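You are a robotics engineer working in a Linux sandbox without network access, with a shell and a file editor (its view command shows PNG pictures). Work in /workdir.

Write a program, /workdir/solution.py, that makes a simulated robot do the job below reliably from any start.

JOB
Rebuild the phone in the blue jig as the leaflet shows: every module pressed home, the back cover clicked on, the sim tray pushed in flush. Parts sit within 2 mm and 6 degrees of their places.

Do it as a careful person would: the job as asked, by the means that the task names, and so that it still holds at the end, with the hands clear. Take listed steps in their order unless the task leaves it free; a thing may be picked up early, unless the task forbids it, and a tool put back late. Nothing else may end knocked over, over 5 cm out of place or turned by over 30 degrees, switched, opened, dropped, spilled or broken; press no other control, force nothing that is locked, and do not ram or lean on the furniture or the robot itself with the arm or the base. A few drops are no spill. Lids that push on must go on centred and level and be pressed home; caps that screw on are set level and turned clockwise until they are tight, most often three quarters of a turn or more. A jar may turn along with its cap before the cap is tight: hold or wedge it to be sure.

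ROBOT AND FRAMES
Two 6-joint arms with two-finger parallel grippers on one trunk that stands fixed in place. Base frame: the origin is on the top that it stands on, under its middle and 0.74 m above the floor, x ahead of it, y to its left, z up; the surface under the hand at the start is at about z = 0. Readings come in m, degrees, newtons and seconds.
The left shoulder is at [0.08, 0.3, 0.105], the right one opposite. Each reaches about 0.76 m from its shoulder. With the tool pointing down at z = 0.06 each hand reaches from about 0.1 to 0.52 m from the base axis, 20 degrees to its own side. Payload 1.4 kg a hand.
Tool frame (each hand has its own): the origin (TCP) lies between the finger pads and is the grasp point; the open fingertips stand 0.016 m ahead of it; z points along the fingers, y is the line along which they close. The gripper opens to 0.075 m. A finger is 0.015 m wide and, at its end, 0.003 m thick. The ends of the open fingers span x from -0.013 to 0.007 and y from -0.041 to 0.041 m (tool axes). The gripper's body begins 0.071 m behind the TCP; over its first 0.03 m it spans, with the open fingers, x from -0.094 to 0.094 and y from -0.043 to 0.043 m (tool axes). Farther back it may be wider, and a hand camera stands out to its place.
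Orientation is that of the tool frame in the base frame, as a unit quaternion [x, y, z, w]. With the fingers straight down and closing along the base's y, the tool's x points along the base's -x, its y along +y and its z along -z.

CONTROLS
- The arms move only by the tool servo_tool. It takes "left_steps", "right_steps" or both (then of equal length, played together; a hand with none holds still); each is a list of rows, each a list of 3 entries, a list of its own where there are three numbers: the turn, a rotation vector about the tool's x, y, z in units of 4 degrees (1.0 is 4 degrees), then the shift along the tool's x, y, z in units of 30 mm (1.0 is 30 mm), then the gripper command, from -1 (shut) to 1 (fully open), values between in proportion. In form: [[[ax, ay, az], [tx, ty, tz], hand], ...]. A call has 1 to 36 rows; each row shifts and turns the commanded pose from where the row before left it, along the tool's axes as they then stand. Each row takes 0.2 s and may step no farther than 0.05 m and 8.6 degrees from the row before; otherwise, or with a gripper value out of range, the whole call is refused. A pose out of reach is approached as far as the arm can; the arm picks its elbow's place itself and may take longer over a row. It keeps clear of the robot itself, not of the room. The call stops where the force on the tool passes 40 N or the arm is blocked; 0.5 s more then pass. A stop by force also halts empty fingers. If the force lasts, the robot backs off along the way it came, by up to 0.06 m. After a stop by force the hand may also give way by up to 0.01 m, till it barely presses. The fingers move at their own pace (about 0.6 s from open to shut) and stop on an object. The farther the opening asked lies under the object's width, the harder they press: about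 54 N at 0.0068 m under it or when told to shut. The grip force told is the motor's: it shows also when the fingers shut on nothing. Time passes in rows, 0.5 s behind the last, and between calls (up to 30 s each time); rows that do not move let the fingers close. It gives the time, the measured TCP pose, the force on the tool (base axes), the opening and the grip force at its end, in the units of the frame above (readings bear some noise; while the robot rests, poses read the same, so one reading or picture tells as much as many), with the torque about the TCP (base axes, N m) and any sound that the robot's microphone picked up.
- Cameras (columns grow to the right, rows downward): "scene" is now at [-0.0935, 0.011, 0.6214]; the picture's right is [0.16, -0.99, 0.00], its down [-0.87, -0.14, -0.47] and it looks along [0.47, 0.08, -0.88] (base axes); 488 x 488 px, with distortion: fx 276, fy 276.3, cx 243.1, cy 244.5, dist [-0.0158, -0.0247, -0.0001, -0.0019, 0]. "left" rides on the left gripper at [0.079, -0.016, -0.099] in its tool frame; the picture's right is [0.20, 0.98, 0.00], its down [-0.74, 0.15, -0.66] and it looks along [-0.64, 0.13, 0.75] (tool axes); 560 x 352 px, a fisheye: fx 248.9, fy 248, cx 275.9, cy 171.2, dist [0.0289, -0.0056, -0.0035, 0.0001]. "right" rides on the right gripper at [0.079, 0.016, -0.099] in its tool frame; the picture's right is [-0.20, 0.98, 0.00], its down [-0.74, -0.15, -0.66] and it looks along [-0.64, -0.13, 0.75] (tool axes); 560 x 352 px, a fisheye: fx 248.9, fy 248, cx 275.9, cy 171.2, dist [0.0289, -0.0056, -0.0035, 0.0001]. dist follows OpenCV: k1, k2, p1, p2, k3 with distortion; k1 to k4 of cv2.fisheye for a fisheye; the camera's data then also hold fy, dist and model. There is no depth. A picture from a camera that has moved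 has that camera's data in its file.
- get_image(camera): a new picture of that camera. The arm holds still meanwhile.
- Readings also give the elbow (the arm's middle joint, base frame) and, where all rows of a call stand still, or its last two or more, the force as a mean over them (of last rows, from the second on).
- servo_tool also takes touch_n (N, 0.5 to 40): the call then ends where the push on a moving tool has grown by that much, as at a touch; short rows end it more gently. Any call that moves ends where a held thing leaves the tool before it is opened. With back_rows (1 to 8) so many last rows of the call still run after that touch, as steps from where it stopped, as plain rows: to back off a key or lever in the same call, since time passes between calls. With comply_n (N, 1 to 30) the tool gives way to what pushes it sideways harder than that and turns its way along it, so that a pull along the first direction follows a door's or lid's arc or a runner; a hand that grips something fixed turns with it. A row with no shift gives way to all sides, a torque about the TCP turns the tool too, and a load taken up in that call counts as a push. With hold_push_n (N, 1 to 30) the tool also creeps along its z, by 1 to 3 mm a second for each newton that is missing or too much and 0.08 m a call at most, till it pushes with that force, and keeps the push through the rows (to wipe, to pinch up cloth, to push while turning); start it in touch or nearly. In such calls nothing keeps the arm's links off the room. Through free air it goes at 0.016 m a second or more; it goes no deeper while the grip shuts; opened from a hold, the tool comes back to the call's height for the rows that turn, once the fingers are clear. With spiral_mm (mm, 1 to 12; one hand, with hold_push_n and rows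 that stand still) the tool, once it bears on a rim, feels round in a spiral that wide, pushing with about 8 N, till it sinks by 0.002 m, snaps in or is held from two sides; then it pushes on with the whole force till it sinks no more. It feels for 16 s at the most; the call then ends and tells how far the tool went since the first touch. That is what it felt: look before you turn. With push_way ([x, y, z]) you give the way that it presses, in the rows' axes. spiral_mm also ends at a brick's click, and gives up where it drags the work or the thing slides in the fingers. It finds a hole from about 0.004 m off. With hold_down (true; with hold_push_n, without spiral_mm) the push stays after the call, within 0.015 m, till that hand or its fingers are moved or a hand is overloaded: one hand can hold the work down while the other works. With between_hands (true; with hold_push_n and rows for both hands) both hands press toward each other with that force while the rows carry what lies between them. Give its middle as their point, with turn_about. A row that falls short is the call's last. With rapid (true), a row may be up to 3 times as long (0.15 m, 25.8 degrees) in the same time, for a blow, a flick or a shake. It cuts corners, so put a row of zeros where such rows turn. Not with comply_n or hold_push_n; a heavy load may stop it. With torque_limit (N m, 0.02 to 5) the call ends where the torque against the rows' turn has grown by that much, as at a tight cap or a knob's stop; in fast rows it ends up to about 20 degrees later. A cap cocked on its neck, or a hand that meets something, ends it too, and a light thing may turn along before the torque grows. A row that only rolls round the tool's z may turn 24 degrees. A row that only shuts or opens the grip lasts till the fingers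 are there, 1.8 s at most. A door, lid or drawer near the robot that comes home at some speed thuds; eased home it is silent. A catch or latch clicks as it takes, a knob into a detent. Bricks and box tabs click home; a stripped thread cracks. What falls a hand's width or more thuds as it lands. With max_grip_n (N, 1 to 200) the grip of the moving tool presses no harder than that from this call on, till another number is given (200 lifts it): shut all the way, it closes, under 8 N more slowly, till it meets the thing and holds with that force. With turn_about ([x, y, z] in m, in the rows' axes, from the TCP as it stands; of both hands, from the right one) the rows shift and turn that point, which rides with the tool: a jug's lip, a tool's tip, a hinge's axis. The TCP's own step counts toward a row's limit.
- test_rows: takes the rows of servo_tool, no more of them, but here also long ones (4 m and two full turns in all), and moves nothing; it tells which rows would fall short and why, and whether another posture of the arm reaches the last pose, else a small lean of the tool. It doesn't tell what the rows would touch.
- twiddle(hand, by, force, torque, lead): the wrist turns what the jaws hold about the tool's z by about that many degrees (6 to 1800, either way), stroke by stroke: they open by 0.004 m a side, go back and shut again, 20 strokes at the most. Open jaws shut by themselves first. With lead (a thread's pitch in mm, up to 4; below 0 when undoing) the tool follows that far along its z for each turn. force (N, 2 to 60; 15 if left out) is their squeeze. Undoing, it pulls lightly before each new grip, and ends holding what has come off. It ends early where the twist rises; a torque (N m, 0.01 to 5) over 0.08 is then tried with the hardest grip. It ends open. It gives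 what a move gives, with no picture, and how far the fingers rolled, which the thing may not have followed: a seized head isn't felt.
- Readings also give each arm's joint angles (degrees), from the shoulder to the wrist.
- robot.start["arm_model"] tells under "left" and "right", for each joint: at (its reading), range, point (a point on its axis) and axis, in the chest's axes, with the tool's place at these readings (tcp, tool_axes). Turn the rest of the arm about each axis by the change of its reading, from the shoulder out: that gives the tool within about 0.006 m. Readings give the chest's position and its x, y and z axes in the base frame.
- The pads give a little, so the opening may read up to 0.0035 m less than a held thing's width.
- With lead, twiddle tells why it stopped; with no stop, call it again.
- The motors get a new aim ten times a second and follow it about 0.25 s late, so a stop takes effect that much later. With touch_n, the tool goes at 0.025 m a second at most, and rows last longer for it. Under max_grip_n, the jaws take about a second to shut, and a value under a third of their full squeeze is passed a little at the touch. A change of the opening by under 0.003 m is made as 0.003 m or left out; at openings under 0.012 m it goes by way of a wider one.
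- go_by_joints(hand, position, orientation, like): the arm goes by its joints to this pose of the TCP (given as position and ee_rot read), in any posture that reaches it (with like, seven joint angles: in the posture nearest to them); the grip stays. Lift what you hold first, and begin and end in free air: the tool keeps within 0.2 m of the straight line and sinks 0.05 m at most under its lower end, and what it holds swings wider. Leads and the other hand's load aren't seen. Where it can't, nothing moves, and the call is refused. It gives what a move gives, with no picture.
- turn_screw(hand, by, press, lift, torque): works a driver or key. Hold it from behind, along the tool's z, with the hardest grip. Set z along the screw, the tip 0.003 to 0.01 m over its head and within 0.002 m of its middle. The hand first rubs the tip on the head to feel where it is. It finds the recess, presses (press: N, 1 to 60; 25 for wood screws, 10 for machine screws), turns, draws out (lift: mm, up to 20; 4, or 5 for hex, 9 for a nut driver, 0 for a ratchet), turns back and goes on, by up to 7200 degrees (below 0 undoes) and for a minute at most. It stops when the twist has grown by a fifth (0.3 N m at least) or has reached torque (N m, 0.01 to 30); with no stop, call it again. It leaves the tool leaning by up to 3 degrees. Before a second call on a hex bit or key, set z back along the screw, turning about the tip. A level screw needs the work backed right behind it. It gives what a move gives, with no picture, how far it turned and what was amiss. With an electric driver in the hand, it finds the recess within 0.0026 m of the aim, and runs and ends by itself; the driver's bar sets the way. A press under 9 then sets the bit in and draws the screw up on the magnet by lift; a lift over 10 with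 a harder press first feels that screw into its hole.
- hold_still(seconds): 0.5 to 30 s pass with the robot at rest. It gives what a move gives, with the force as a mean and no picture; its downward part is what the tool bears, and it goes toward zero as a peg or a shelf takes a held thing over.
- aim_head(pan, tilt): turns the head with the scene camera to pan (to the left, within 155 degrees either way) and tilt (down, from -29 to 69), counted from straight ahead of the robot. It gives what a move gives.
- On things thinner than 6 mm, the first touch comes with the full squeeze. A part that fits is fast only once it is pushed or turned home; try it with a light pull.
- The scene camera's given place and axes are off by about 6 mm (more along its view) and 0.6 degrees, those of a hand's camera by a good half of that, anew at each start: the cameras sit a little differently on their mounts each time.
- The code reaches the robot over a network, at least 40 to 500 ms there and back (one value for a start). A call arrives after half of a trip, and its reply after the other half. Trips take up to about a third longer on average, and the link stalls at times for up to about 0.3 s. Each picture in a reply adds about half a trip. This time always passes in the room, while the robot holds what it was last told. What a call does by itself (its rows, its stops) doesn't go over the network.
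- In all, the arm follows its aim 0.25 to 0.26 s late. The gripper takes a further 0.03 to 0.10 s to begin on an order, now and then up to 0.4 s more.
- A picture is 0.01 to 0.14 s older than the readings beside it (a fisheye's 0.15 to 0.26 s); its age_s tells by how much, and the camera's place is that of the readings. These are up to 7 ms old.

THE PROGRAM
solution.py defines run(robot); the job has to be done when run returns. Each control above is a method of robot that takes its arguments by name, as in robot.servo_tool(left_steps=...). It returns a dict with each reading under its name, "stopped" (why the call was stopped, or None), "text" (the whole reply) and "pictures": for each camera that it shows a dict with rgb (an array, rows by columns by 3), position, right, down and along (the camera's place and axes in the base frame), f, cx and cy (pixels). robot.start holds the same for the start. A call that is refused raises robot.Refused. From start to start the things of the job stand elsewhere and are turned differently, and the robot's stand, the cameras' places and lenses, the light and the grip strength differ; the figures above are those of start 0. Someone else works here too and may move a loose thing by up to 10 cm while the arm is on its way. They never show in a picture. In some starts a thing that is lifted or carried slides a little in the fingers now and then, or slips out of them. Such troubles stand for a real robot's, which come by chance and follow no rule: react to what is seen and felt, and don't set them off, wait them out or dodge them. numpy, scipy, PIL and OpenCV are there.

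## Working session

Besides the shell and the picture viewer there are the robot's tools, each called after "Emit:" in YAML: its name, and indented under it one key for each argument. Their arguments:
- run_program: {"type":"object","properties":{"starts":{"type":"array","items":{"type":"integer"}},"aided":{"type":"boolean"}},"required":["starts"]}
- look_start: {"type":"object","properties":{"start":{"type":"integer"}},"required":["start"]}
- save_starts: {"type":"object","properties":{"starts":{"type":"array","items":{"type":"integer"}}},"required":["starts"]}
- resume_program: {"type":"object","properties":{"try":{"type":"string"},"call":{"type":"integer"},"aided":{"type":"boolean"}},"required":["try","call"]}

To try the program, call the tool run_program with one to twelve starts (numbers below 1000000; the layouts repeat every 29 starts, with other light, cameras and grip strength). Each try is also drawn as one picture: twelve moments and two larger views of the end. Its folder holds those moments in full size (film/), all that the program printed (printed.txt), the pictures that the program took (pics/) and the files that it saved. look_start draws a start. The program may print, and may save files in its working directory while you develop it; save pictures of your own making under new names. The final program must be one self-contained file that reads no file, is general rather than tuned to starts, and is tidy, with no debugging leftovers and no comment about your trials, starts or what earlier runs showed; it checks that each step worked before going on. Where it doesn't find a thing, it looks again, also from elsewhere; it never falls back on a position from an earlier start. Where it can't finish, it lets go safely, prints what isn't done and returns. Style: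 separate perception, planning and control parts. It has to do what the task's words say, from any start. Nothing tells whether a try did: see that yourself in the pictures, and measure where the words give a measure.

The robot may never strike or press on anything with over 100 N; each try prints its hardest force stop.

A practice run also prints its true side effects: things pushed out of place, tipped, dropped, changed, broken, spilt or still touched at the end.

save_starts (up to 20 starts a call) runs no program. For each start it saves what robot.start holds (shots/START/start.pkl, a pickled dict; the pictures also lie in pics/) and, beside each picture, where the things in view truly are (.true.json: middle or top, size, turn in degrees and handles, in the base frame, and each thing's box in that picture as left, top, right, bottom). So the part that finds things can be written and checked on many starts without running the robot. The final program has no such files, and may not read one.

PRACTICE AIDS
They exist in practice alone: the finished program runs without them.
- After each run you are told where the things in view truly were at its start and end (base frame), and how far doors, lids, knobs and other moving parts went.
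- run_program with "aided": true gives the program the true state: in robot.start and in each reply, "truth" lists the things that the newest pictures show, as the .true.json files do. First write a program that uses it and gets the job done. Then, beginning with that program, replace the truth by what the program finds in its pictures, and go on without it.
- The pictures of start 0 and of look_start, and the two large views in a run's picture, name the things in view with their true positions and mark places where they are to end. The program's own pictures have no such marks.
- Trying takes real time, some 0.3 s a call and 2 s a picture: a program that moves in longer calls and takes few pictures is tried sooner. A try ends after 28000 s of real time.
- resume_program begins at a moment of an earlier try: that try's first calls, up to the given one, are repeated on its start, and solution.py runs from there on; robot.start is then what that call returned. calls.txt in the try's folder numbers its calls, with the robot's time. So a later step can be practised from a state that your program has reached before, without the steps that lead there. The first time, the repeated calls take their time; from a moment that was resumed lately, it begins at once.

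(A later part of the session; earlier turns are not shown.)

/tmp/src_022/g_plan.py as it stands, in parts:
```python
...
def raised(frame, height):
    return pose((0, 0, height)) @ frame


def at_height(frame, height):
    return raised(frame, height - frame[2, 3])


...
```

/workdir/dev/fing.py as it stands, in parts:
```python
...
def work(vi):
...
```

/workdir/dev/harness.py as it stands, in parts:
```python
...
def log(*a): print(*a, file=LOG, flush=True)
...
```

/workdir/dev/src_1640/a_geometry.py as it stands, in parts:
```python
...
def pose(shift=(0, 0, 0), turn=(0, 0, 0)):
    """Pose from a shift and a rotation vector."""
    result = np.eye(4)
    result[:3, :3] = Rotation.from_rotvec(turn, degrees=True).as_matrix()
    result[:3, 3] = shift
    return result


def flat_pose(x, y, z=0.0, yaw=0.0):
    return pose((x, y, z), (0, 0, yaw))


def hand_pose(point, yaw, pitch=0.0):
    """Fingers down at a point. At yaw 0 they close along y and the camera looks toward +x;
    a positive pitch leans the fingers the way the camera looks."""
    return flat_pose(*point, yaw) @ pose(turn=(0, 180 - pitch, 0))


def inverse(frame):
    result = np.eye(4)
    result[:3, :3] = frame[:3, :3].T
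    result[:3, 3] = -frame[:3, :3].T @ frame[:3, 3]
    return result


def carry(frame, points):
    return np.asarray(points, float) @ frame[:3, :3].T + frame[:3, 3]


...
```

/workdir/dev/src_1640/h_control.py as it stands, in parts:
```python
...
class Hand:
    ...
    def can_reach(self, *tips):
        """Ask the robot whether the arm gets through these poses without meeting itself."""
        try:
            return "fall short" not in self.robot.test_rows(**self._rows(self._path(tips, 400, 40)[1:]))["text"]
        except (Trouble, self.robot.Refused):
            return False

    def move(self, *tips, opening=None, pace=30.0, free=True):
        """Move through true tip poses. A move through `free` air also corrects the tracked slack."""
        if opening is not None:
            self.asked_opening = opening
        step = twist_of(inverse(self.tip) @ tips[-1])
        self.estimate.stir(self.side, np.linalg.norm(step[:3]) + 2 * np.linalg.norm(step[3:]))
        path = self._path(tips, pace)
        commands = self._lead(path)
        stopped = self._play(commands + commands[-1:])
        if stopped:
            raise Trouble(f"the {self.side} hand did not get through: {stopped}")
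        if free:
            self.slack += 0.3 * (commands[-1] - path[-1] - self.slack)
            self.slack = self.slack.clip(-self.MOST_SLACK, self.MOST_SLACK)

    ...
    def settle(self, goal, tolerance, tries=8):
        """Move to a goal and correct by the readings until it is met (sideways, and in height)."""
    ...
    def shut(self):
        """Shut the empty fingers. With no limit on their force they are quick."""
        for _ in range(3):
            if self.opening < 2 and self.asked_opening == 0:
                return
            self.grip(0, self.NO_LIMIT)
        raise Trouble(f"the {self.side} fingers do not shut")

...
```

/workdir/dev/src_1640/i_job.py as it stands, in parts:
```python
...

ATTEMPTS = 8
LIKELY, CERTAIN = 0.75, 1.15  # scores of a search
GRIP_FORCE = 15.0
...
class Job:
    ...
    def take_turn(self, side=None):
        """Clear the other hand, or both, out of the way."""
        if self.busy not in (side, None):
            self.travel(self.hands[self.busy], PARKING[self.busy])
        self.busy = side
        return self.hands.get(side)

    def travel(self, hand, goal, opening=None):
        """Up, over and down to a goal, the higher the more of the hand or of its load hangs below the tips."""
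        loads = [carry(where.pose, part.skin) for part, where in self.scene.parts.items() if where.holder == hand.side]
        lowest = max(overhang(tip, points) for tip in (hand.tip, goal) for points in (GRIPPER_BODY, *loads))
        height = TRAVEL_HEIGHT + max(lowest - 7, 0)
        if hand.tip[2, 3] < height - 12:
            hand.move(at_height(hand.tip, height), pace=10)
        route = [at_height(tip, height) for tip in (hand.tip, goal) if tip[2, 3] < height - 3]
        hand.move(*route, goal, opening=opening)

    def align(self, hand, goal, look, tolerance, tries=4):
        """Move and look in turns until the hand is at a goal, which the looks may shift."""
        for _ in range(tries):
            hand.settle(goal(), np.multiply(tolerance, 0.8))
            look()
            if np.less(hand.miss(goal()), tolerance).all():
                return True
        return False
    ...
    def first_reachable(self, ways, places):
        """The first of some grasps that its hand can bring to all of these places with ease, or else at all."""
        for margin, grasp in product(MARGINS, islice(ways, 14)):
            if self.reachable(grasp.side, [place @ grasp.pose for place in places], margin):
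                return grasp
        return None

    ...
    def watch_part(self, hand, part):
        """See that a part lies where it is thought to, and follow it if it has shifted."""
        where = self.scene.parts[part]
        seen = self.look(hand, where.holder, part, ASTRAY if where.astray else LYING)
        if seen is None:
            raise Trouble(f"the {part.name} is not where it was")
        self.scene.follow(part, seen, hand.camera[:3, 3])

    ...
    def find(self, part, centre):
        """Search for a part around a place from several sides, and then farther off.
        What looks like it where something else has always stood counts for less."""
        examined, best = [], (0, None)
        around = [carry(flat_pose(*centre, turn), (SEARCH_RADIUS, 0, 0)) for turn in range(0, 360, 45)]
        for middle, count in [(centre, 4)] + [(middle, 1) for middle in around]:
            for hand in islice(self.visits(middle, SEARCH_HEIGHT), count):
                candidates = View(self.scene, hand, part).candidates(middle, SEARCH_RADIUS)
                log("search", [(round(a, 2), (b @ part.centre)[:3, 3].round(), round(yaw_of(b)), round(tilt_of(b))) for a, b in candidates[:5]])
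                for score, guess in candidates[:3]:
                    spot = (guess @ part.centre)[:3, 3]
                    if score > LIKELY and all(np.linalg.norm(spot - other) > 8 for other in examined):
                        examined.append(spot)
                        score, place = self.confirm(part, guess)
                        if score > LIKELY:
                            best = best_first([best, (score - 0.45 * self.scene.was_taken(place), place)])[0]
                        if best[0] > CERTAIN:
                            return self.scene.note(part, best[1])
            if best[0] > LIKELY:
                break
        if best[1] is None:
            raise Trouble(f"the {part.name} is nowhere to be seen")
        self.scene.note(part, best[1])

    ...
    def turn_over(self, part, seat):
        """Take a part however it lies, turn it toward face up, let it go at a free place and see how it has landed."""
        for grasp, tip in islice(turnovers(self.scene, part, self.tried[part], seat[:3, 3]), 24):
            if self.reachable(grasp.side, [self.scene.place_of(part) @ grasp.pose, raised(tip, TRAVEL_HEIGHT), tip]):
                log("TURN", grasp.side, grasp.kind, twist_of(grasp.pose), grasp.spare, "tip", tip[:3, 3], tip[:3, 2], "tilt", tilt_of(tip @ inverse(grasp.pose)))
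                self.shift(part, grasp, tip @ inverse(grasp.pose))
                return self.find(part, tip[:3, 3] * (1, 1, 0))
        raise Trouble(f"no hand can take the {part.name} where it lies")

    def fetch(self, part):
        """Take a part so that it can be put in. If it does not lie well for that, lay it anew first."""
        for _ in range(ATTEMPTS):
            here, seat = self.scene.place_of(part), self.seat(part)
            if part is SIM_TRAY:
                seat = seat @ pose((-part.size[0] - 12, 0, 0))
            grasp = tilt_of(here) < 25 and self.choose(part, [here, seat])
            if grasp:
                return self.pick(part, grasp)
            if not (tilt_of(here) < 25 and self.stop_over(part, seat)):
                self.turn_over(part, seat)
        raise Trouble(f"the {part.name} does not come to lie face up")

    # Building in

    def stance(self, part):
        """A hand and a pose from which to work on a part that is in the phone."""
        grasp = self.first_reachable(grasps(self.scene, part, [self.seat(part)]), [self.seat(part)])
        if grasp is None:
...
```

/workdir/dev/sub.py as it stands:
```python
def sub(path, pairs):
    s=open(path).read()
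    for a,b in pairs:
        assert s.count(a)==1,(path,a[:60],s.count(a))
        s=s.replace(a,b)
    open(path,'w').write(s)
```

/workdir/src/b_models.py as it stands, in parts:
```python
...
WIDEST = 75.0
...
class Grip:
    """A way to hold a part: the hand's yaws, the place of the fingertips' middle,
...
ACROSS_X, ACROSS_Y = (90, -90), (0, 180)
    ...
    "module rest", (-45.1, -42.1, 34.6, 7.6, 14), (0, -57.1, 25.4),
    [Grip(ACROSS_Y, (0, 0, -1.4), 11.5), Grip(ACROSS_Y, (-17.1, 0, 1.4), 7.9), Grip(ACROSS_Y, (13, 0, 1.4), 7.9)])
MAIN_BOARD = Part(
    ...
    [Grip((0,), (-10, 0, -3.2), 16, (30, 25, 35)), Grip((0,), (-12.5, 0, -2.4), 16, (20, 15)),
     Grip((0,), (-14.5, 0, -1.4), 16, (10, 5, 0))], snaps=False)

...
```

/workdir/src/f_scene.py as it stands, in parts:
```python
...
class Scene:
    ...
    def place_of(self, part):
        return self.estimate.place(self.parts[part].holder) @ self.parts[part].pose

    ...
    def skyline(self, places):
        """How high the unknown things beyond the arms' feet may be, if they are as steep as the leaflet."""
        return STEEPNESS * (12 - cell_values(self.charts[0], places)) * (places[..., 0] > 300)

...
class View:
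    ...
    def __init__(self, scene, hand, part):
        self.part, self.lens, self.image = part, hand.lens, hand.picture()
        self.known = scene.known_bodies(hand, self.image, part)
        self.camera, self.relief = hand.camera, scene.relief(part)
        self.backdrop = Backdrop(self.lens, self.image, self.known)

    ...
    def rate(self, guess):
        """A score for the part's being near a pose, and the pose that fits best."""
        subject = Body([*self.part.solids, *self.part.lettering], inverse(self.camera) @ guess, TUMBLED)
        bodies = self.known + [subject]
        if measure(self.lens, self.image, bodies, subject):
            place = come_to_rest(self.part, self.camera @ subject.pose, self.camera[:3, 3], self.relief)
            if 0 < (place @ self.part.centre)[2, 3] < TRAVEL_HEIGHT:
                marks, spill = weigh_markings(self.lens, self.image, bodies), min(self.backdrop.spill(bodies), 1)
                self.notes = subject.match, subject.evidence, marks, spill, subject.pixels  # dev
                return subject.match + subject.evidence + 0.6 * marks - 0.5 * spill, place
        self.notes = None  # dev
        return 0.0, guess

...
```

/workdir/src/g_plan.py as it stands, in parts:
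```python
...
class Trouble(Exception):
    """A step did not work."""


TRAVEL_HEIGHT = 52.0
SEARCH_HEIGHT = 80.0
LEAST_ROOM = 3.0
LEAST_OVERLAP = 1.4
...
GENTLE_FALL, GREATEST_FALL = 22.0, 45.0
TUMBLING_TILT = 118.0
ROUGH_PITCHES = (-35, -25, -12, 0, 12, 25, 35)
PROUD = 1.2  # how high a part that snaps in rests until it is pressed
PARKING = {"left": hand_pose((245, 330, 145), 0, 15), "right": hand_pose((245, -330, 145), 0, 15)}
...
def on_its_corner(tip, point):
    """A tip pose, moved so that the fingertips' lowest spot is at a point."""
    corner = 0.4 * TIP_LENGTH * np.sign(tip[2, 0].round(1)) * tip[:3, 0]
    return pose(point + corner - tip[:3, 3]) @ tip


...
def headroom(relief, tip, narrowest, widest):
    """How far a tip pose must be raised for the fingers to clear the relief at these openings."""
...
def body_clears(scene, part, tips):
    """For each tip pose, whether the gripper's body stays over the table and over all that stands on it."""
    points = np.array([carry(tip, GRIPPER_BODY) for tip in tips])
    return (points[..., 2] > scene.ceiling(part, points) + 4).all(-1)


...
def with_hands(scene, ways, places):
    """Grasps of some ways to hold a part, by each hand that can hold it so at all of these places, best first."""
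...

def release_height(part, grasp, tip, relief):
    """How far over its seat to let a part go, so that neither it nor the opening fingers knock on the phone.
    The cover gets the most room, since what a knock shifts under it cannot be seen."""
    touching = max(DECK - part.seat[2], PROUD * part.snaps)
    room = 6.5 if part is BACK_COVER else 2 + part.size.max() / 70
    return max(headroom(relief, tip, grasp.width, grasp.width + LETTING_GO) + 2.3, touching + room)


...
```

```bash
cd /workdir; n=$(grep -n "^TROUBLE loudspeaker injected" runs/050_start276/log.txt | head -1 | cut -d: -f1); sed -n "$n,$((n+150))p" runs/050_start276/log.txt | grep -v "^   #\|afar" | cut -c1-210 | head -60
```

```text
TROUBLE loudspeaker injected drop
== @530 recover loudspeaker wall 1022
NOTE loudspeaker loudspeaker [ 326. -149.    3.] 0 tilt 0 TRUE (array([ 311., -151.,   19.]), 0.0, 122, array([ 6., 31.]))
== @532 survey wall 1023
== @534 find loudspeaker  wall 1029
search [(np.float64(1.22), array([ 387., -184.,   20.]), -97, 0), (np.float64(1.14), array([ 387., -168.,   22.]), -97, 34)]
== @537 confirm loudspeaker  wall 1046
confirm [(np.float64(0.0), array([ 387., -184.,   20.]), -97, 0)]
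confirm [(np.float64(0.0), array([ 387., -184.,   20.]), -97, 0)]
== @543 confirm loudspeaker  wall 1071
confirm [(np.float64(0.0), array([ 387., -168.,   22.]), -97, 34)]
confirm [(np.float64(0.0), array([ 387., -168.,   22.]), -97, 34)]
search [(np.float64(1.5), array([ 452., -167.,   30.]), -83, 21)]
== @552 confirm loudspeaker  wall 1117
confirm [(np.float64(1.23), array([ 476., -149.,    3.]), 96, 0), (np.float64(1.18), array([ 475., -139.,    3.]), 96, 0), (np.float64(1.1), array([ 475., -144.,   37.]), 99, 60), (np.float64(0.0), array([ 452.
confirm [(np.float64(1.0), array([ 475., -144.,   37.]), 99, 60), (np.float64(0.93), array([ 474., -170.,    3.]), -89, 0), (np.float64(0.88), array([ 474., -163.,    3.]), 96, 0), (np.float64(0.62), array([ 47
confirm [(np.float64(1.04), array([ 474., -143.,   35.]), 85, 62), (np.float64(0.8), array([ 475., -137.,    3.]), 89, 0), (np.float64(0.8), array([ 474., -163.,    3.]), 96, 0), (np.float64(0.79), array([ 475.
search [(np.float64(1.16), array([ 453., -168.,   31.]), -14, 11), (np.float64(0.72), array([ 315., -143.,    9.]), 0, 180)]
search [(np.float64(1.59), array([440., -27.,  32.]), -76, 26), (np.float64(0.84), array([479., -19.,   5.]), -152, 90)]
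== @567 confirm loudspeaker  wall 1222
confirm [(np.float64(0.9), array([456., -40.,   3.]), 0, 180), (np.float64(0.57), array([455., -47.,  32.]), 56, 160), (np.float64(0.54), array([455., -42.,  32.]), -119, 159), (np.float64(0.0), array([440., -2
confirm [(np.float64(0.83), array([460.,  -7.,   3.]), 93, 0), (np.float64(0.45), array([456., -40.,   3.]), 0, 180), (np.float64(0.29), array([455., -47.,  32.]), 56, 160), (np.float64(0.27), array([455., -42.
== @573 confirm loudspeaker  wall 1254
confirm [(np.float64(1.38), array([494., -41.,   3.]), 0, 180), (np.float64(1.31), array([470., -29.,  32.]), 173, 157), (np.float64(1.22), array([496., -41.,   3.]), -88, 0), (np.float64(0.0), array([479., -19
confirm [(np.float64(1.25), array([494., -41.,   3.]), 0, 180), (np.float64(1.17), array([486., -14.,  12.]), 133, 90), (np.float64(0.99), array([496., -41.,   3.]), -88, 0), (np.float64(0.65), array([470., -29
confirm [(np.float64(1.05), array([472., -26.,  32.]), 120, 164), (np.float64(1.03), array([470., -27.,  32.]), -21, 160), (np.float64(0.97), array([470., -26.,  32.]), -18, 19), (np.float64(0.83), array([494.,
NOTE loudspeaker loudspeaker [ 474. -143.   35.] 85 tilt 62 TRUE (array([ 311., -151.,   19.]), 0.0, 122, array([ 6., 31.]))
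== @583 fetch loudspeaker wall 1301
== @583 turn_over loudspeaker  wall 1301
TURN right 2 [   0.      0.4    -2.05 -107.24 -107.24  -33.89] 9.55 tip [ 180.   -250.      5.21] [-0.5   0.29 -0.82] tilt 0.07233121924281777
== @585 pick loudspeaker right yaw -90 pitch -35 cost 11.7 wall 1310
L76 lou m0.78 s6.5 jump [ 1.2 -0.  -0.1] tip [ 2.2 -7.8 51.2] TRUE [ 311. -151.   19.] 0 tilt 122
L77 lou m0.75 s4.2 jump [0.6 0.1 0.1] tip [ 1.1 -2.8 50.1] TRUE [ 311. -151.   19.] 0 tilt 122
L78 lou m0.82 s6.4 jump [1.6 0.3 1. ] tip [ 0.4 -4.  32.8] TRUE [ 311. -151.   19.] 0 tilt 122
L79 lou m0.82 s4.5 jump [0.6 0.1 0.4] tip [ 0.7 -2.1 31.9] TRUE [ 311. -151.   19.] 0 tilt 122
TROUBLE loudspeaker the fingers missed the loudspeaker
== @598 recover loudspeaker wall 1327
== @598 survey wall 1327
== @601 find loudspeaker  wall 1334
search [(np.float64(1.53), array([472., -80.,   3.]), 90, 0), (np.float64(1.37), array([ 515., -167.,    3.]), 0, 180), (np.float64(1.3), array([ 511., -156.,   31.]), -159, 167), (np.float64(1.22), array([ 505
== @604 confirm loudspeaker  wall 1349
confirm [(np.float64(1.61), array([472., -82.,   3.]), 90, 0), (np.float64(1.59), array([472., -81.,   3.]), 91, 0), (np.float64(1.52), array([470., -57.,   3.]), -81, 0), (np.float64(1.3), array([445., -80.,  
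confirm [(np.float64(1.54), array([472., -82.,   3.]), 90, 0), (np.float64(1.52), array([471., -60.,   3.]), -71, 0), (np.float64(1.52), array([472., -81.,   3.]), 91, 0), (np.float64(1.49), array([471., -63., 
confirm [(np.float64(1.55), array([470., -61.,   3.]), -103, 0), (np.float64(1.54), array([472., -82.,   3.]), 90, 0), (np.float64(1.53), array([473., -91.,   3.]), 91, 0), (np.float64(1.52), array([472., -81.,
NOTE loudspeaker loudspeaker [470. -61.   3.] -103 tilt 0 TRUE (array([ 311., -151.,   19.]), 0.0, 122, array([ 6., 31.]))
== @613 fetch loudspeaker wall 1402
== @613 choose loudspeaker  wall 1402
== @614 pick loudspeaker right yaw 0 pitch 10 cost 67.9 wall 1408
```

```bash
cd /workdir; grep "^NOTE\|^TROUBLE\|^TURN\|^DROP\|^STOPPED\|== @.* \(pick\|turn_over\|stop_over\)" runs/050_start277/log.txt | sed 's/array//g' | cut -c1-150 | head -80
```

```text
== @4 pick port board right yaw 0 pitch 0 cost 0.8 wall 16
DROP port board 6 7 [268.73  13.84  46.45]
TROUBLE port board injected drop
NOTE port board port board [270.  14.   2.] 0 tilt 0 TRUE (([242., -31.,   2.]), 166.0, 180, ([0., 5.]))
NOTE port board jig [251. -28.   2.] 0 tilt 180 TRUE (([242., -31.,   2.]), 166.0, 180, ([0., 5.]))
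== @40 turn_over port board  wall 152
TURN left 4 [ -16.92   -0.      0.    -54.13   -0.   -171.67] 5 tip [ 380.   -210.     63.45] [-0.45 -0.78 -0.42] tilt 79.99999999999999
== @41 pick port board left yaw -180 pitch -35 cost 10.8 wall 162
TROUBLE port board something is in the left hand's way
NOTE port board module rest [254. -34.   2.] 0 tilt 180 TRUE (([242., -31.,   2.]), 166.0, 180, ([0., 5.]))
== @85 turn_over port board  wall 303
TURN right 3 [ -0.    -4.35   0.57  19.61 -19.61  88.44] 5 tip [ 340. -250.   45.] [-0.    0.82 -0.57] tilt 100.00000000000003
== @87 pick port board right yaw 90 pitch -25 cost 6.2 wall 319
NOTE port board port board [ 340. -247.   49.] -180 tilt 100 TRUE (([ 331., -241.,   46.]), -1.0, 100, ([39., 52.]))
NOTE port board port board [ 342. -257.    2.] 180 tilt 0 TRUE (([ 331., -250.,    2.]), -179.0, 0, ([0., 5.]))
== @112 pick port board right yaw 180 pitch -15 cost 27.4 wall 376
TROUBLE port board the fingers missed the port board
NOTE port board port board [ 342. -257.    2.] 179 tilt 0 TRUE (([ 331., -250.,    2.]), -180.0, 0, ([0., 5.]))
== @130 pick port board right yaw 180 pitch -15 cost 27.3 wall 417
TROUBLE port board the fingers missed the port board
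NOTE port board port board [ 343. -258.    2.] 179 tilt 0 TRUE (([ 331., -250.,    2.]), -180.0, 0, ([0., 5.]))
== @149 pick port board right yaw 180 pitch -15 cost 27.4 wall 467
TROUBLE port board the port board is not where it was
NOTE port board port board [ 305. -211.    2.] 179 tilt 0 TRUE (([ 293., -205.,    2.]), 179.0, 0, ([0., 5.]))
== @164 pick port board right yaw 180 pitch -15 cost 25.3 wall 505
== @212 pick main board left yaw 0 pitch -15 cost 14.2 wall 570
== @244 pick radio shield left yaw 0 pitch 0 cost 0.0 wall 618
== @282 pick shield plate left yaw -90 pitch 0 cost 10.0 wall 673
DROP shield plate 4 8 [250.89 138.8   48.21]
TROUBLE shield plate injected drop
NOTE shield plate shield plate [252. 137.   2.] 0 tilt 0 TRUE (([216., 188.,   2.]), -6.0, 0, ([0., 3.]))
NOTE shield plate shield plate [233. 185.   2.] -7 tilt 0 TRUE (([216., 188.,   2.]), -6.0, 0, ([0., 3.]))
== @306 pick shield plate left yaw 0 pitch 0 cost 0.0 wall 743
== @353 pick earpiece left yaw 0 pitch 0 cost 0.0 wall 812
== @397 pick small camera left yaw 0 pitch 0 cost 0.0 wall 877
DROP small camera 4 7 [291.19 148.38  45.01]
TROUBLE small camera injected drop
NOTE small camera small camera [291. 148.   4.] 0 tilt 0 TRUE (([280., 151.,  10.]), -145.0, 0, ([ 6., 14.]))
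NOTE small camera jig [297. 146.  10.] 34 tilt 0 TRUE (([280., 151.,  10.]), -145.0, 0, ([ 6., 14.]))
== @418 stop_over small camera  wall 932
== @426 turn_over small camera  wall 955
TROUBLE small camera no hand can take the small camera where it lies
NOTE small camera jig [297. 147.  10.] 35 tilt 0 TRUE (([280., 151.,  10.]), -145.0, 0, ([ 6., 14.]))
== @434 stop_over small camera  wall 997
== @442 turn_over small camera  wall 1020
TROUBLE small camera no hand can take the small camera where it lies
NOTE small camera jig [297. 147.  10.] 34 tilt 0 TRUE (([280., 151.,  10.]), -145.0, 0, ([ 6., 14.]))
== @450 stop_over small camera  wall 1059
== @458 turn_over small camera  wall 1084
TROUBLE small camera no hand can take the small camera where it lies
NOTE small camera jig [297. 147.  10.] 34 tilt 0 TRUE (([280., 151.,  10.]), -145.0, 0, ([ 6., 14.]))
== @466 stop_over small camera  wall 1125
== @474 turn_over small camera  wall 1150
TROUBLE small camera no hand can take the small camera where it lies
NOTE small camera jig [296. 147.  10.] 33 tilt 0 TRUE (([280., 151.,  10.]), -145.0, 0, ([ 6., 14.]))
== @482 stop_over small camera  wall 1198
== @490 turn_over small camera  wall 1222
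TROUBLE small camera no hand can take the small camera where it lies
STOPPED the small camera is still not in after 6 attempts
== @492 pick large camera left yaw 0 pitch 0 cost 0.0 wall 1226
== @530 pick loudspeaker right yaw 0 pitch 0 cost 1.4 wall 1275
== @589 pick vibration motor right yaw 0 pitch 0 cost 2.1 wall 1355
== @644 pick battery left yaw -90 pitch 0 cost 1.8 wall 1441
TROUBLE battery the left hand did not get through: stopped in row 18 (left hand): the held thing left the tool; the commanded pose is now the measured
NOTE battery battery [260.  41.   3.] 0 tilt 0 TRUE (([210.,  -3.,   7.]), 21.0, 8, ([ 0., 14.]))
NOTE battery battery [225.  -7.   7.] 20 tilt 9 TRUE (([210.,  -3.,   7.]), 21.0, 8, ([ 0., 14.]))
== @678 pick battery left yaw -90 pitch -5 cost 4.5 wall 1513
TROUBLE battery something is in the left hand's way
NOTE battery battery [225.  -7.   7.] 20 tilt 9 TRUE (([210.,  -3.,   7.]), 21.0, 8, ([ 0., 14.]))
== @694 pick battery left yaw 0 pitch 0 cost 10.0 wall 1555
== @795 pick link strip right yaw 90 pitch 5 cost 7.7 wall 1688
== @877 pick back cover right yaw 90 pitch 5 cost 8.0 wall 1825
TROUBLE back cover the right hand did not get through: stopped in row 14 (right hand): the held thing left the tool; the commanded pose is now the mea
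NOTE back cover back cover [267.  65.   4.] 0 tilt 0 TRUE (([220.,  91.,  19.]), -5.0, 33, ([ 0., 39.]))
NOTE back cover jig [236.  90.  22.] -5 tilt 30 TRUE (([220.,  91.,  19.]), -5.0, 33, ([ 0., 39.]))
== @901 turn_over back cover  wall 1907
TURN right 3 [  -0.    -59.86   -1.19 -126.44  126.44    1.83] 7.4 tip [ 400.   -150.      2.44] [ 0. -0. -1.] tilt 1.6608299552632793
== @903 pick back cover right yaw 90 pitch 2 cost 11.0 wall 1920
TROUBLE back cover something is in the right hand's way
NOTE back cover jig [236.  89.  14.] -5 tilt 29 TRUE (([219.,  91.,  19.]), -4.0, 33, ([ 0., 39.]))
```

```bash
cd /workdir; grep -A22 "== @112 pick port" runs/050_start277/log.txt | cut -c1-150; grep -A22 "== @164 pick port" runs/050_start277/log.txt | cut -c1-150; grep -A12 "== @901 turn_over back" runs/050_start277/log.txt | cut -c1-150;  grep "^NOTE back\|^TROUBLE back\|^TURN\|pick back" runs/050_start277/log.txt | tail -14 | sed 's/array//g' | cut -c1-170
```

```text
== @112 pick port board right yaw 180 pitch -15 cost 27.4 wall 376
   #113 servo right rows 14  t=275.5 F=[4.1, 1.1, 0.7] op=26.8 gf=0.1 
   #114 picture 27 right
L27 por m0.93 s0.8 jump [ 0.2 -0.5 -0.3] tip [-18.1   1.1  52.1] TRUE [ 331. -250.    2.] -179 tilt 0
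   #115 servo right rows 3  t=277.2 F=[-4.5, -1.1, -0.2] op=17.8 gf=0.0 
   #116 picture 28 right
L28 por m0.90 s2.3 jump [ 0.8 -0.3 -0.4] tip [-18.7   0.5   8.8] TRUE [ 331. -250.    2.] -179 tilt 0
   #117 servo right rows 3  t=278.8 F=[0.6, -0.2, 0.8] op=17.8 gf=0.1 
   #118 picture 29 right
L29 por m0.89 s2.6 jump [-0.6  0.6 -0.2] tip [-16.7  -0.1   2.7] TRUE [ 331. -250.    2.] -179 tilt 0
   #119 servo right rows 4 {'max_grip_n': 15.0} t=280.6 F=[-0.3, 0.4, -0.8] op=10.6 gf=15.6 
   #120 servo right rows 1  t=281.6 F=[-0.1, -1.4, -0.2] op=16.5 gf=0.0 
TROUBLE port board the fingers missed the port board
== @120 recover port board wall 389
== @120 survey wall 389
   #121 servo right rows 6  t=283.5 F=[0.1, -0.3, -0.9] op=16.5 gf=0.1 
   #122 servo right rows 8  t=285.8 F=[0.1, 0.7, 0.9] op=16.5 gf=0.1 
   #123 picture 30 scene
afar 0.62 0.86 [269.  70.]
afar 0.61 0.78 [269.  70.]
afar 0.32 0.3 [315. 115.]
afar 0.63 0.87 [236. 291.]
afar 0.47 0.81 [195. -95.]
== @164 pick port board right yaw 180 pitch -15 cost 25.3 wall 505
   #165 servo right rows 14  t=362.4 F=[-2.2, -1.6, 0.1] op=24.6 gf=0.0 
   #166 picture 45 right
L45 por m0.92 s0.6 jump [0.2 0.1 0. ] tip [-18.   -0.8  51.1] TRUE [ 293. -205.    2.] 179 tilt 0
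   #167 servo right rows 3  t=364.6 F=[0.1, 0.4, 0.4] op=15.6 gf=0.0 
   #168 picture 46 right
L46 por m0.91 s1.2 jump [ 0.   0.3 -0.1] tip [-17.   -0.8   9.7] TRUE [ 293. -205.    2.] 179 tilt 0
   #169 servo right rows 3  t=366.2 F=[-0.7, 0.3, 0.4] op=15.6 gf=0.0 
   #170 servo right rows 2  t=367.3 F=[-0.6, 0.9, -1.0] op=15.6 gf=0.0 
   #171 servo right rows 2  t=368.3 F=[-1.8, 0.8, 0.1] op=15.6 gf=0.0 
   #172 servo right rows 2  t=369.4 F=[-0.8, 0.6, 0.1] op=15.6 gf=0.1 
   #173 servo right rows 2  t=370.4 F=[-0.3, 0.6, -0.2] op=15.6 gf=0.0 
   #174 picture 47 right
L47 por m0.90 s0.6 jump [ 0.2 -0.4  0.1] tip [-17.2   0.5   3.1] TRUE [ 293. -205.    2.] 179 tilt 0
   #175 servo right rows 4 {'max_grip_n': 15.0} t=372.2 F=[-1.5, -0.6, 0.4] op=7.0 gf=16.2 
held off [ 0.72 -0.   -1.35 -0.    0.25 -0.  ]
   #176 servo right rows 4  t=373.7 F=[-0.2, -0.3, -1.2] op=7.0 gf=16.6 
== @176 lay_in port board wall 523
   #177 servo right rows 5  t=375.3 F=[0.7, -0.1, -0.9] op=7.0 gf=15.9 
   #178 servo right rows 29  t=381.8 F=[0.2, -0.2, 0.0] op=7.0 gf=15.7 
   #179 picture 48 right
L48 jig m0.88 s2.0 jump [-0.5  1.2  0.1] tip [-17.6 -55.2  47.3] | m0.91 e0.73 px1706 rel [-0.9  1.6 17.8  0.1  0.7 -0.3] TRUE [267.  15.  45.] -1 til
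drift [ 0.02  0.24 -0.06] [ 0.06 -0.52  0.2 ]
== @901 turn_over back cover  wall 1907
   #902 servo left rows 15  t=1493.7 F=[0.1, -1.1, -0.3] op=74.8 gf=0.0 
   #903 test every row is in reach
TURN right 3 [  -0.    -59.86   -1.19 -126.44  126.44    1.83] 7.4 tip [ 400.   -150.      2.44] [ 0. -0. -1.] tilt 1.6608299552632793
== @903 pick back cover right yaw 90 pitch 2 cost 11.0 wall 1920
   #904 servo right rows 19  t=1498.3 F=[0.2, -1.8, -0.2] op=63.4 gf=0.1 
   #905 picture 204 right
L204 jig m0.90 s2.6 jump [ 0.1 -0.3  0.4] tip [-51.2 -35.3  54.1] | m0.81 e0.64 px2015 rel [-48.3  19.8  -8.7  -1.6 -33.6  -4.3] TRUE [220.  91.  19.]
   #906 servo right rows 2  t=1500.5 F=[0.4, 1.2, 0.0] op=63.4 gf=0.1 
   #907 picture 205 right
L205 jig m0.89 s2.4 jump [-0.1  0.3  0. ] tip [-51.  -36.   45.2] | m0.84 e0.60 px2006 rel [-48.2  20.2  -9.2  -0.6 -32.   -4.2] TRUE [220.  91.  19.]
   #908 servo right rows 6  t=1503.5 F=[-2.1, 2.1, 6.1] op=62.9 gf=0.1 
MISS 1 [ 1.6 10.5]
NOTE back cover back cover [267.  65.   4.] 0 tilt 0 TRUE (([220.,  91.,  19.]), -5.0, 33, ([ 0., 39.]))
NOTE back cover jig [236.  90.  22.] -5 tilt 30 TRUE (([220.,  91.,  19.]), -5.0, 33, ([ 0., 39.]))
TURN right 3 [  -0.    -59.86   -1.19 -126.44  126.44    1.83] 7.4 tip [ 400.   -150.      2.44] [ 0. -0. -1.] tilt 1.6608299552632793
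== @903 pick back cover right yaw 90 pitch 2 cost 11.0 wall 1920
TROUBLE back cover something is in the right hand's way
NOTE back cover jig [236.  89.  14.] -5 tilt 29 TRUE (([219.,  91.,  19.]), -4.0, 33, ([ 0., 39.]))
TURN right 3 [  -0.    -55.32    8.28 -120.88  120.88   12.85] 7.4 tip [ 400.   -150.     12.77] [ 0.15  0.09 -0.98] tilt 2.136381908089572
== @921 pick back cover right yaw 90 pitch 12 cost 13.8 wall 2015
NOTE back cover back cover [ 447. -122.    6.] -60 tilt 2 TRUE (([ 433., -115.,   11.]), -59.0, 2, ([ 4., 17.]))
NOTE back cover back cover [ 448. -121.    4.] -60 tilt 0 TRUE (([ 433., -115.,    4.]), -59.0, 0, ([0., 8.]))
== @945 pick back cover right yaw 90 pitch 10 cost 10.6 wall 2074
TROUBLE back cover something is in the right hand's way
NOTE back cover back cover [ 448. -122.    4.] -60 tilt 0 TRUE (([ 433., -115.,    4.]), -59.0, 0, ([0., 8.]))
== @961 pick back cover right yaw 90 pitch 0 cost 13.9 wall 2118
```

```bash
cd /workdir; cp -r src dev/src_1800; PYTHONPATH=dev python - <<'E'
from sub import sub
sub('src/b_models.py', [("Grip((0,), (-14.5, 0, -1.4), 16, (10, 5, 0))]","Grip((0,), (-14.5, 0, -1.4), 16, (0, 5))]"),
 ("Grip(ACROSS_Y, (-17.1, 0, 1.4), 7.9), Grip(ACROSS_Y, (13, 0, 1.4), 7.9)","Grip(ACROSS_Y, (-17.1, 0, 2), 7.9), Grip(ACROSS_Y, (13, 0, 2), 7.9)")])
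sub('src/g_plan.py', [('''    """A step did not work."""
''','''    """A step did not work."""


class Cramped(Trouble):
    """An arm would have met the robot's body."""
'''),
('''def release_height(''','''def drags(scene, part):
    """A shift that draws a hemmed-in part into the open, and the ways to set the shut fingers on its top for that."""
    place, relief = scene.place_of(part), scene.relief(part)
    skin = carry(place, part.skin)
    top = skin[skin[:, 2] > skin[:, 2].max() - 1].mean(0)
    shift = min((carry(flat_pose(0, 0, 0, turn), (DRAG, 0, 0)) for turn in range(0, 360, 30)),
                key=lambda shift: sum(relief(skin + share * shift).mean() for share in (0.1, 0.2, 0.4, 0.7, 1, 1.4)))
    tips = [(on_its_corner(hand_pose(top, yaw, pitch), top), abs(pitch))
            for yaw, pitch in product(range(-180, 180, 30), (0, 15, -15))]
    ways = [(-1, inverse(place) @ tip, 0, 0, cost) for tip, cost in tips
            if headroom(relief, raised(tip, -2), 0, 2) < 0 and body_clears(scene, part, [tip])[0]]
    return pose(shift), with_hands(scene, ways, [place, pose(shift) @ place])


def detours(start, goal, height):
    """Routes from one tip pose to another that keep the arm farther from the trunk than the straight one."""
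    def aside(tip, ahead, left):
        return pose((np.clip(300 - tip[0, 3], 0, ahead), left, 0)) @ at_height(tip, max(height + 20, tip[2, 3]))

    for ahead, left in ((90, 0), (70, 70), (70, -70), (160, 0), (0, 90), (0, -90)):
        yield aside(start, ahead / 4, left / 4), aside(start, ahead, left), aside(goal, ahead, 0), aside(goal, 0, 0), goal


def release_height('''),
("TUMBLING_TILT = 118.0\n","TUMBLING_TILT = 118.0\nDRAG = 30.0\n")])
sub('src/h_control.py', [('''            raise Trouble(f"the {self.side} hand did not get through: {stopped}")
''','''            kind = Cramped if stopped == "out of reach" else Trouble
            raise kind(f"the {self.side} hand did not get through: {stopped}")
''')])
sub('src/i_job.py', [('''        if hand.tip[2, 3] < height - 12:
            hand.move(at_height(hand.tip, height), pace=10)
        route = [at_height(tip, height) for tip in (hand.tip, goal) if tip[2, 3] < height - 3]
        hand.move(*route, goal, opening=opening)
''','''        try:
            if hand.tip[2, 3] < height - 12:
                hand.move(at_height(hand.tip, height), pace=10)
            route = [at_height(tip, height) for tip in (hand.tip, goal) if tip[2, 3] < height - 3]
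            hand.move(*route, goal, opening=opening)
        except Cramped:
            route = next((route for route in detours(hand.tip, goal, height) if hand.can_reach(*route)), None)
            log("DETOUR", route and [tip[:3, 3].round() for tip in route])
            if route is None:
                raise
            hand.move(*route, opening=opening)
'''),
("ATTEMPTS = 8\n","ATTEMPTS = 10\n"),
("LIKELY, CERTAIN = 0.75, 1.15  # scores of a search","POSSIBLE, LIKELY, CERTAIN = 0.65, 0.75, 1.15  # scores of a search"),
('''                    if score > LIKELY and all(''','''                    if score > POSSIBLE and all('''),
('''                return self.find(part, tip[:3, 3] * (1, 1, 0))
        raise Trouble(f"no hand can take the {part.name} where it lies")
''','''                return self.find(part, tip[:3, 3] * (1, 1, 0))
        self.drag_out(part)

    def drag_out(self, part):
        """Draw a part that the fingers cannot get around into the open, with their tips on its top."""
        shift, ways = drags(self.scene, part)
        touch = self.first_reachable(ways, [self.scene.place_of(part), shift @ self.scene.place_of(part)])
        if touch is None:
            raise Trouble(f"no hand gets at the {part.name} where it lies")
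        hand = self.take_turn(touch.side)
        self.travel(hand, at_height(self.scene.place_of(part) @ touch.pose, TRAVEL_HEIGHT), WIDEST)
        self.watch_part(hand, part)
        tip = self.scene.place_of(part) @ touch.pose
        log("DRAG", shift[:3, 3], tip[:3, 3], tip[:3, 0])
        hand.shut()
        hand.move(raised(tip, 8))
        hand.settle(raised(tip, 4), (0.9, 1.5))
        hand.move(raised(tip, -3), shift @ raised(tip, -3), pace=3, free=False)
        hand.move(raised(hand.tip, 15), pace=8)
        self.find(part, (shift @ tip)[:3, 3])
''')])
sub('src/f_scene.py', [('''        self.camera, self.relief = hand.camera, scene.relief(part)
''','''        self.camera, self.relief, self.skyline = hand.camera, scene.relief(part), scene.skyline
'''),
('''        """A score for the part's being near a pose, and the pose that fits best."""''','''        """A score for the part's being near a pose, and the pose that fits best. Its likeness on the leaflet gets none."""'''),
('''            if 0 < (place @ self.part.centre)[2, 3] < TRAVEL_HEIGHT:
''','''            middle = (place @ self.part.centre)[:3, 3]
            if 0 < middle[2] < TRAVEL_HEIGHT and self.skyline(middle) < 45:
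''')])
E
grep -n "def restore" -A22 dev/harness.py; grep -n "def instrument" -A30 dev/harness.py | grep -n "for name\|in (" 
```

```text
50:def restore(job, robot):
51-    d = robot.saved
52-    if not d: return False
53-    n = len(d['state']); job.estimate.state[:n] = d['state']; job.estimate.covariance[:n, :n] = d['cov']; job.busy = (d['busy'] or [None])[0] if isinstance(d['busy'], list) else d['busy']
54-    if d.get('grasp'): job.grasp = Grasp(**d['grasp'])
55-    job.taken_from = d.get('taken_from'); job.scene.from_afar = d.get('afar', {}); job.scene.head_turn = d.get('head', 0); job.scene.charts = d.get('charts') or [d['room']]
56-    for k, h in d['hands'].items(): vars(job.hands[k]).update(h); job.hands[k].sounds = job.sounds
57-    job.scene.parts.update({p: Whereabouts(**d['parts'][p.name]) for p in LEAFLET_ORDER if p.name in d['parts']})
58-    return True
59-def instrument(job, robot, snaps=True):
60-    JOB.append(job); S = job.scene; E = job.estimate; old = S.look
61-    def look(hand, fixture, part=None, freedom=None, **k):
62-        t = time.time(); before = hand.tip; r = old(hand, fixture, part, freedom, **k)
63-        a = S.last[1][0]; b = S.last[1][2] if len(S.last[1]) > 2 else None
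64-        msg = 'L%d %s m%.2f s%.1f jump %s tip %s' % (robot.pics, fixture[:3], a.match, getattr(E, 'surprise', -1), (hand.tip - before)[:3, 3].round(1), (inverse(E.place(fixture)) @ hand.tip)[:3, 3].round(1))
65-        if b is not None and b.covariance is not None:
66-            ref = flat_pose(*part.seat) if fixture == 'jig' else flat_pose(*part.post[:2], POST_TOP) if part.post else np.eye(4)
67-            msg += ' | m%.2f e%.2f px%d rel %s' % (b.match, b.evidence, b.pixels, twist_of(inverse(a.pose @ ref) @ b.pose).round(1))
68-        tr = true_of(robot, part.name) if part is not None and robot.truth else None
69-        if tr: msg += ' TRUE %s %.0f tilt %s' % (tr[0], tr[1], tr[2])
70-        log(msg)
71-        robot.looks[robot.pics] = dict(side=hand.side, fixture=fixture, part=part and part.name, call=robot.n, anchor=a.pose, subject=None if b is None else b.pose, mount=hand.mount, opening=hand.opening, parts={p.name: dict(vars(w)) for p, w in S.parts.items()}, truth=robot.truth, angles=hand.angles, tip=hand.tip, place=E.place(fixture))
72-        if snaps and (b is not None or part is not None): snap(S, hand, 'L%03d' % robot.pics, b or a, 3 if b else 2)
21:79-    for name in [n for n in vars(Job) if not n.startswith('_') and n not in ('seat', 'travel', 'align', 'take_turn', 'look', 'reachable', 'watch_load', 'watch_part', 'mend', 'build_in', 'visits', 'shift', 'stance', 'first_reachable') and callable(vars(Job)[n])]:
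```

```bash
cd /workdir && ls && ls src dev | head -150 && cat build.sh && wc -l src/* && ls dev/resume.txt
```

```text
build.sh
dev
pics
runs
shots
solution.py
src
start0
dev:
calib.py
calls.py
core.py
cov.py
ex0.py
exp1.py
exp10.py
exp11.py
exp12.py
exp13.py
exp14.py
exp15.py
exp16.py
exp17.py
exp18.py
exp19.py
exp2.py
exp20.py
exp21.py
exp22.py
exp23.py
exp24.py
exp25.py
exp26.py
exp3.py
exp4.py
exp5.py
exp6.py
exp7.py
exp8.py
exp9.py
f.sh
fin.py
final_1430.py
fing.py
fv.pkl
harness.py
hist.py
jigm.py
joints.py
jv.pkl
jv17.pkl
jv2.pkl
jv3.pkl
jv4.pkl
jv5.pkl
jv6.pkl
kin.pkl
kin.py
known.pkl
layouts.pkl
mock.py
o1.txt
o2.txt
parked.pkl
parked.py
partm.out
partm.py
pic.py
recs.py
res44.pkl
res46.pkl
resb44.pkl
resb46.pkl
resc44.pkl
resc46.pkl
rv.pkl
rv2.pkl
sheet.py
shots.py
show.sh
src_0400
src_0600
src_0700
src_0800
src_1000
src_1100
src_1215
src_1320
src_1440
src_1530
src_1640
src_1800
sub.py
t1.py
t10.py
t11.py
t12.py
t13.py
t14.py
t15.py
t16.py
t17.py
t18.py
t2.py
t20.py
t21.py
t22.py
t23.py
t24.py
t25.py
t26.py
t27.py
t28.py
t29.py
t3.py
t30.py
t31.py
t32.py
t33.py
t34.py
t35.py
t36.py
t37.py
t38.py
t39.py
t4.py
t40.py
t41.py
t42.py
t43.py
t44.py
t45.py
t46.py
t47.py
t48.py
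t49.py
t5.py
t50.py
t51.py
t52.py
t53.py
t54.py
t55.py
t56.py
t57.py
t58.py
t59.py
t6.py
t60.py
t61.py
t62.py
t63.py
t64.py
t65.py
t7.py
t70.py
t71.py
t72.py
#!/bin/bash
# build.sh [experiment]  : with an argument appends the harness and dev/<experiment>.py; without, strips the dev lines
cd /workdir
if [ -n "$1" ]; then cat src/*.py dev/harness.py dev/$1.py > solution.py
else cat src/*.py | grep -vE '^ *log\(|# dev$' > solution.py; fi
python -m py_compile solution.py && rm -rf __pycache__
   153 src/a_geometry.py
   206 src/b_models.py
   370 src/c_vision.py
   162 src/d_search.py
   148 src/e_estimate.py
   390 src/f_scene.py
   270 src/g_plan.py
   177 src/h_control.py
   543 src/i_job.py
  2419 totalls: cannot access 'dev/resume.txt': No such file or directory
```

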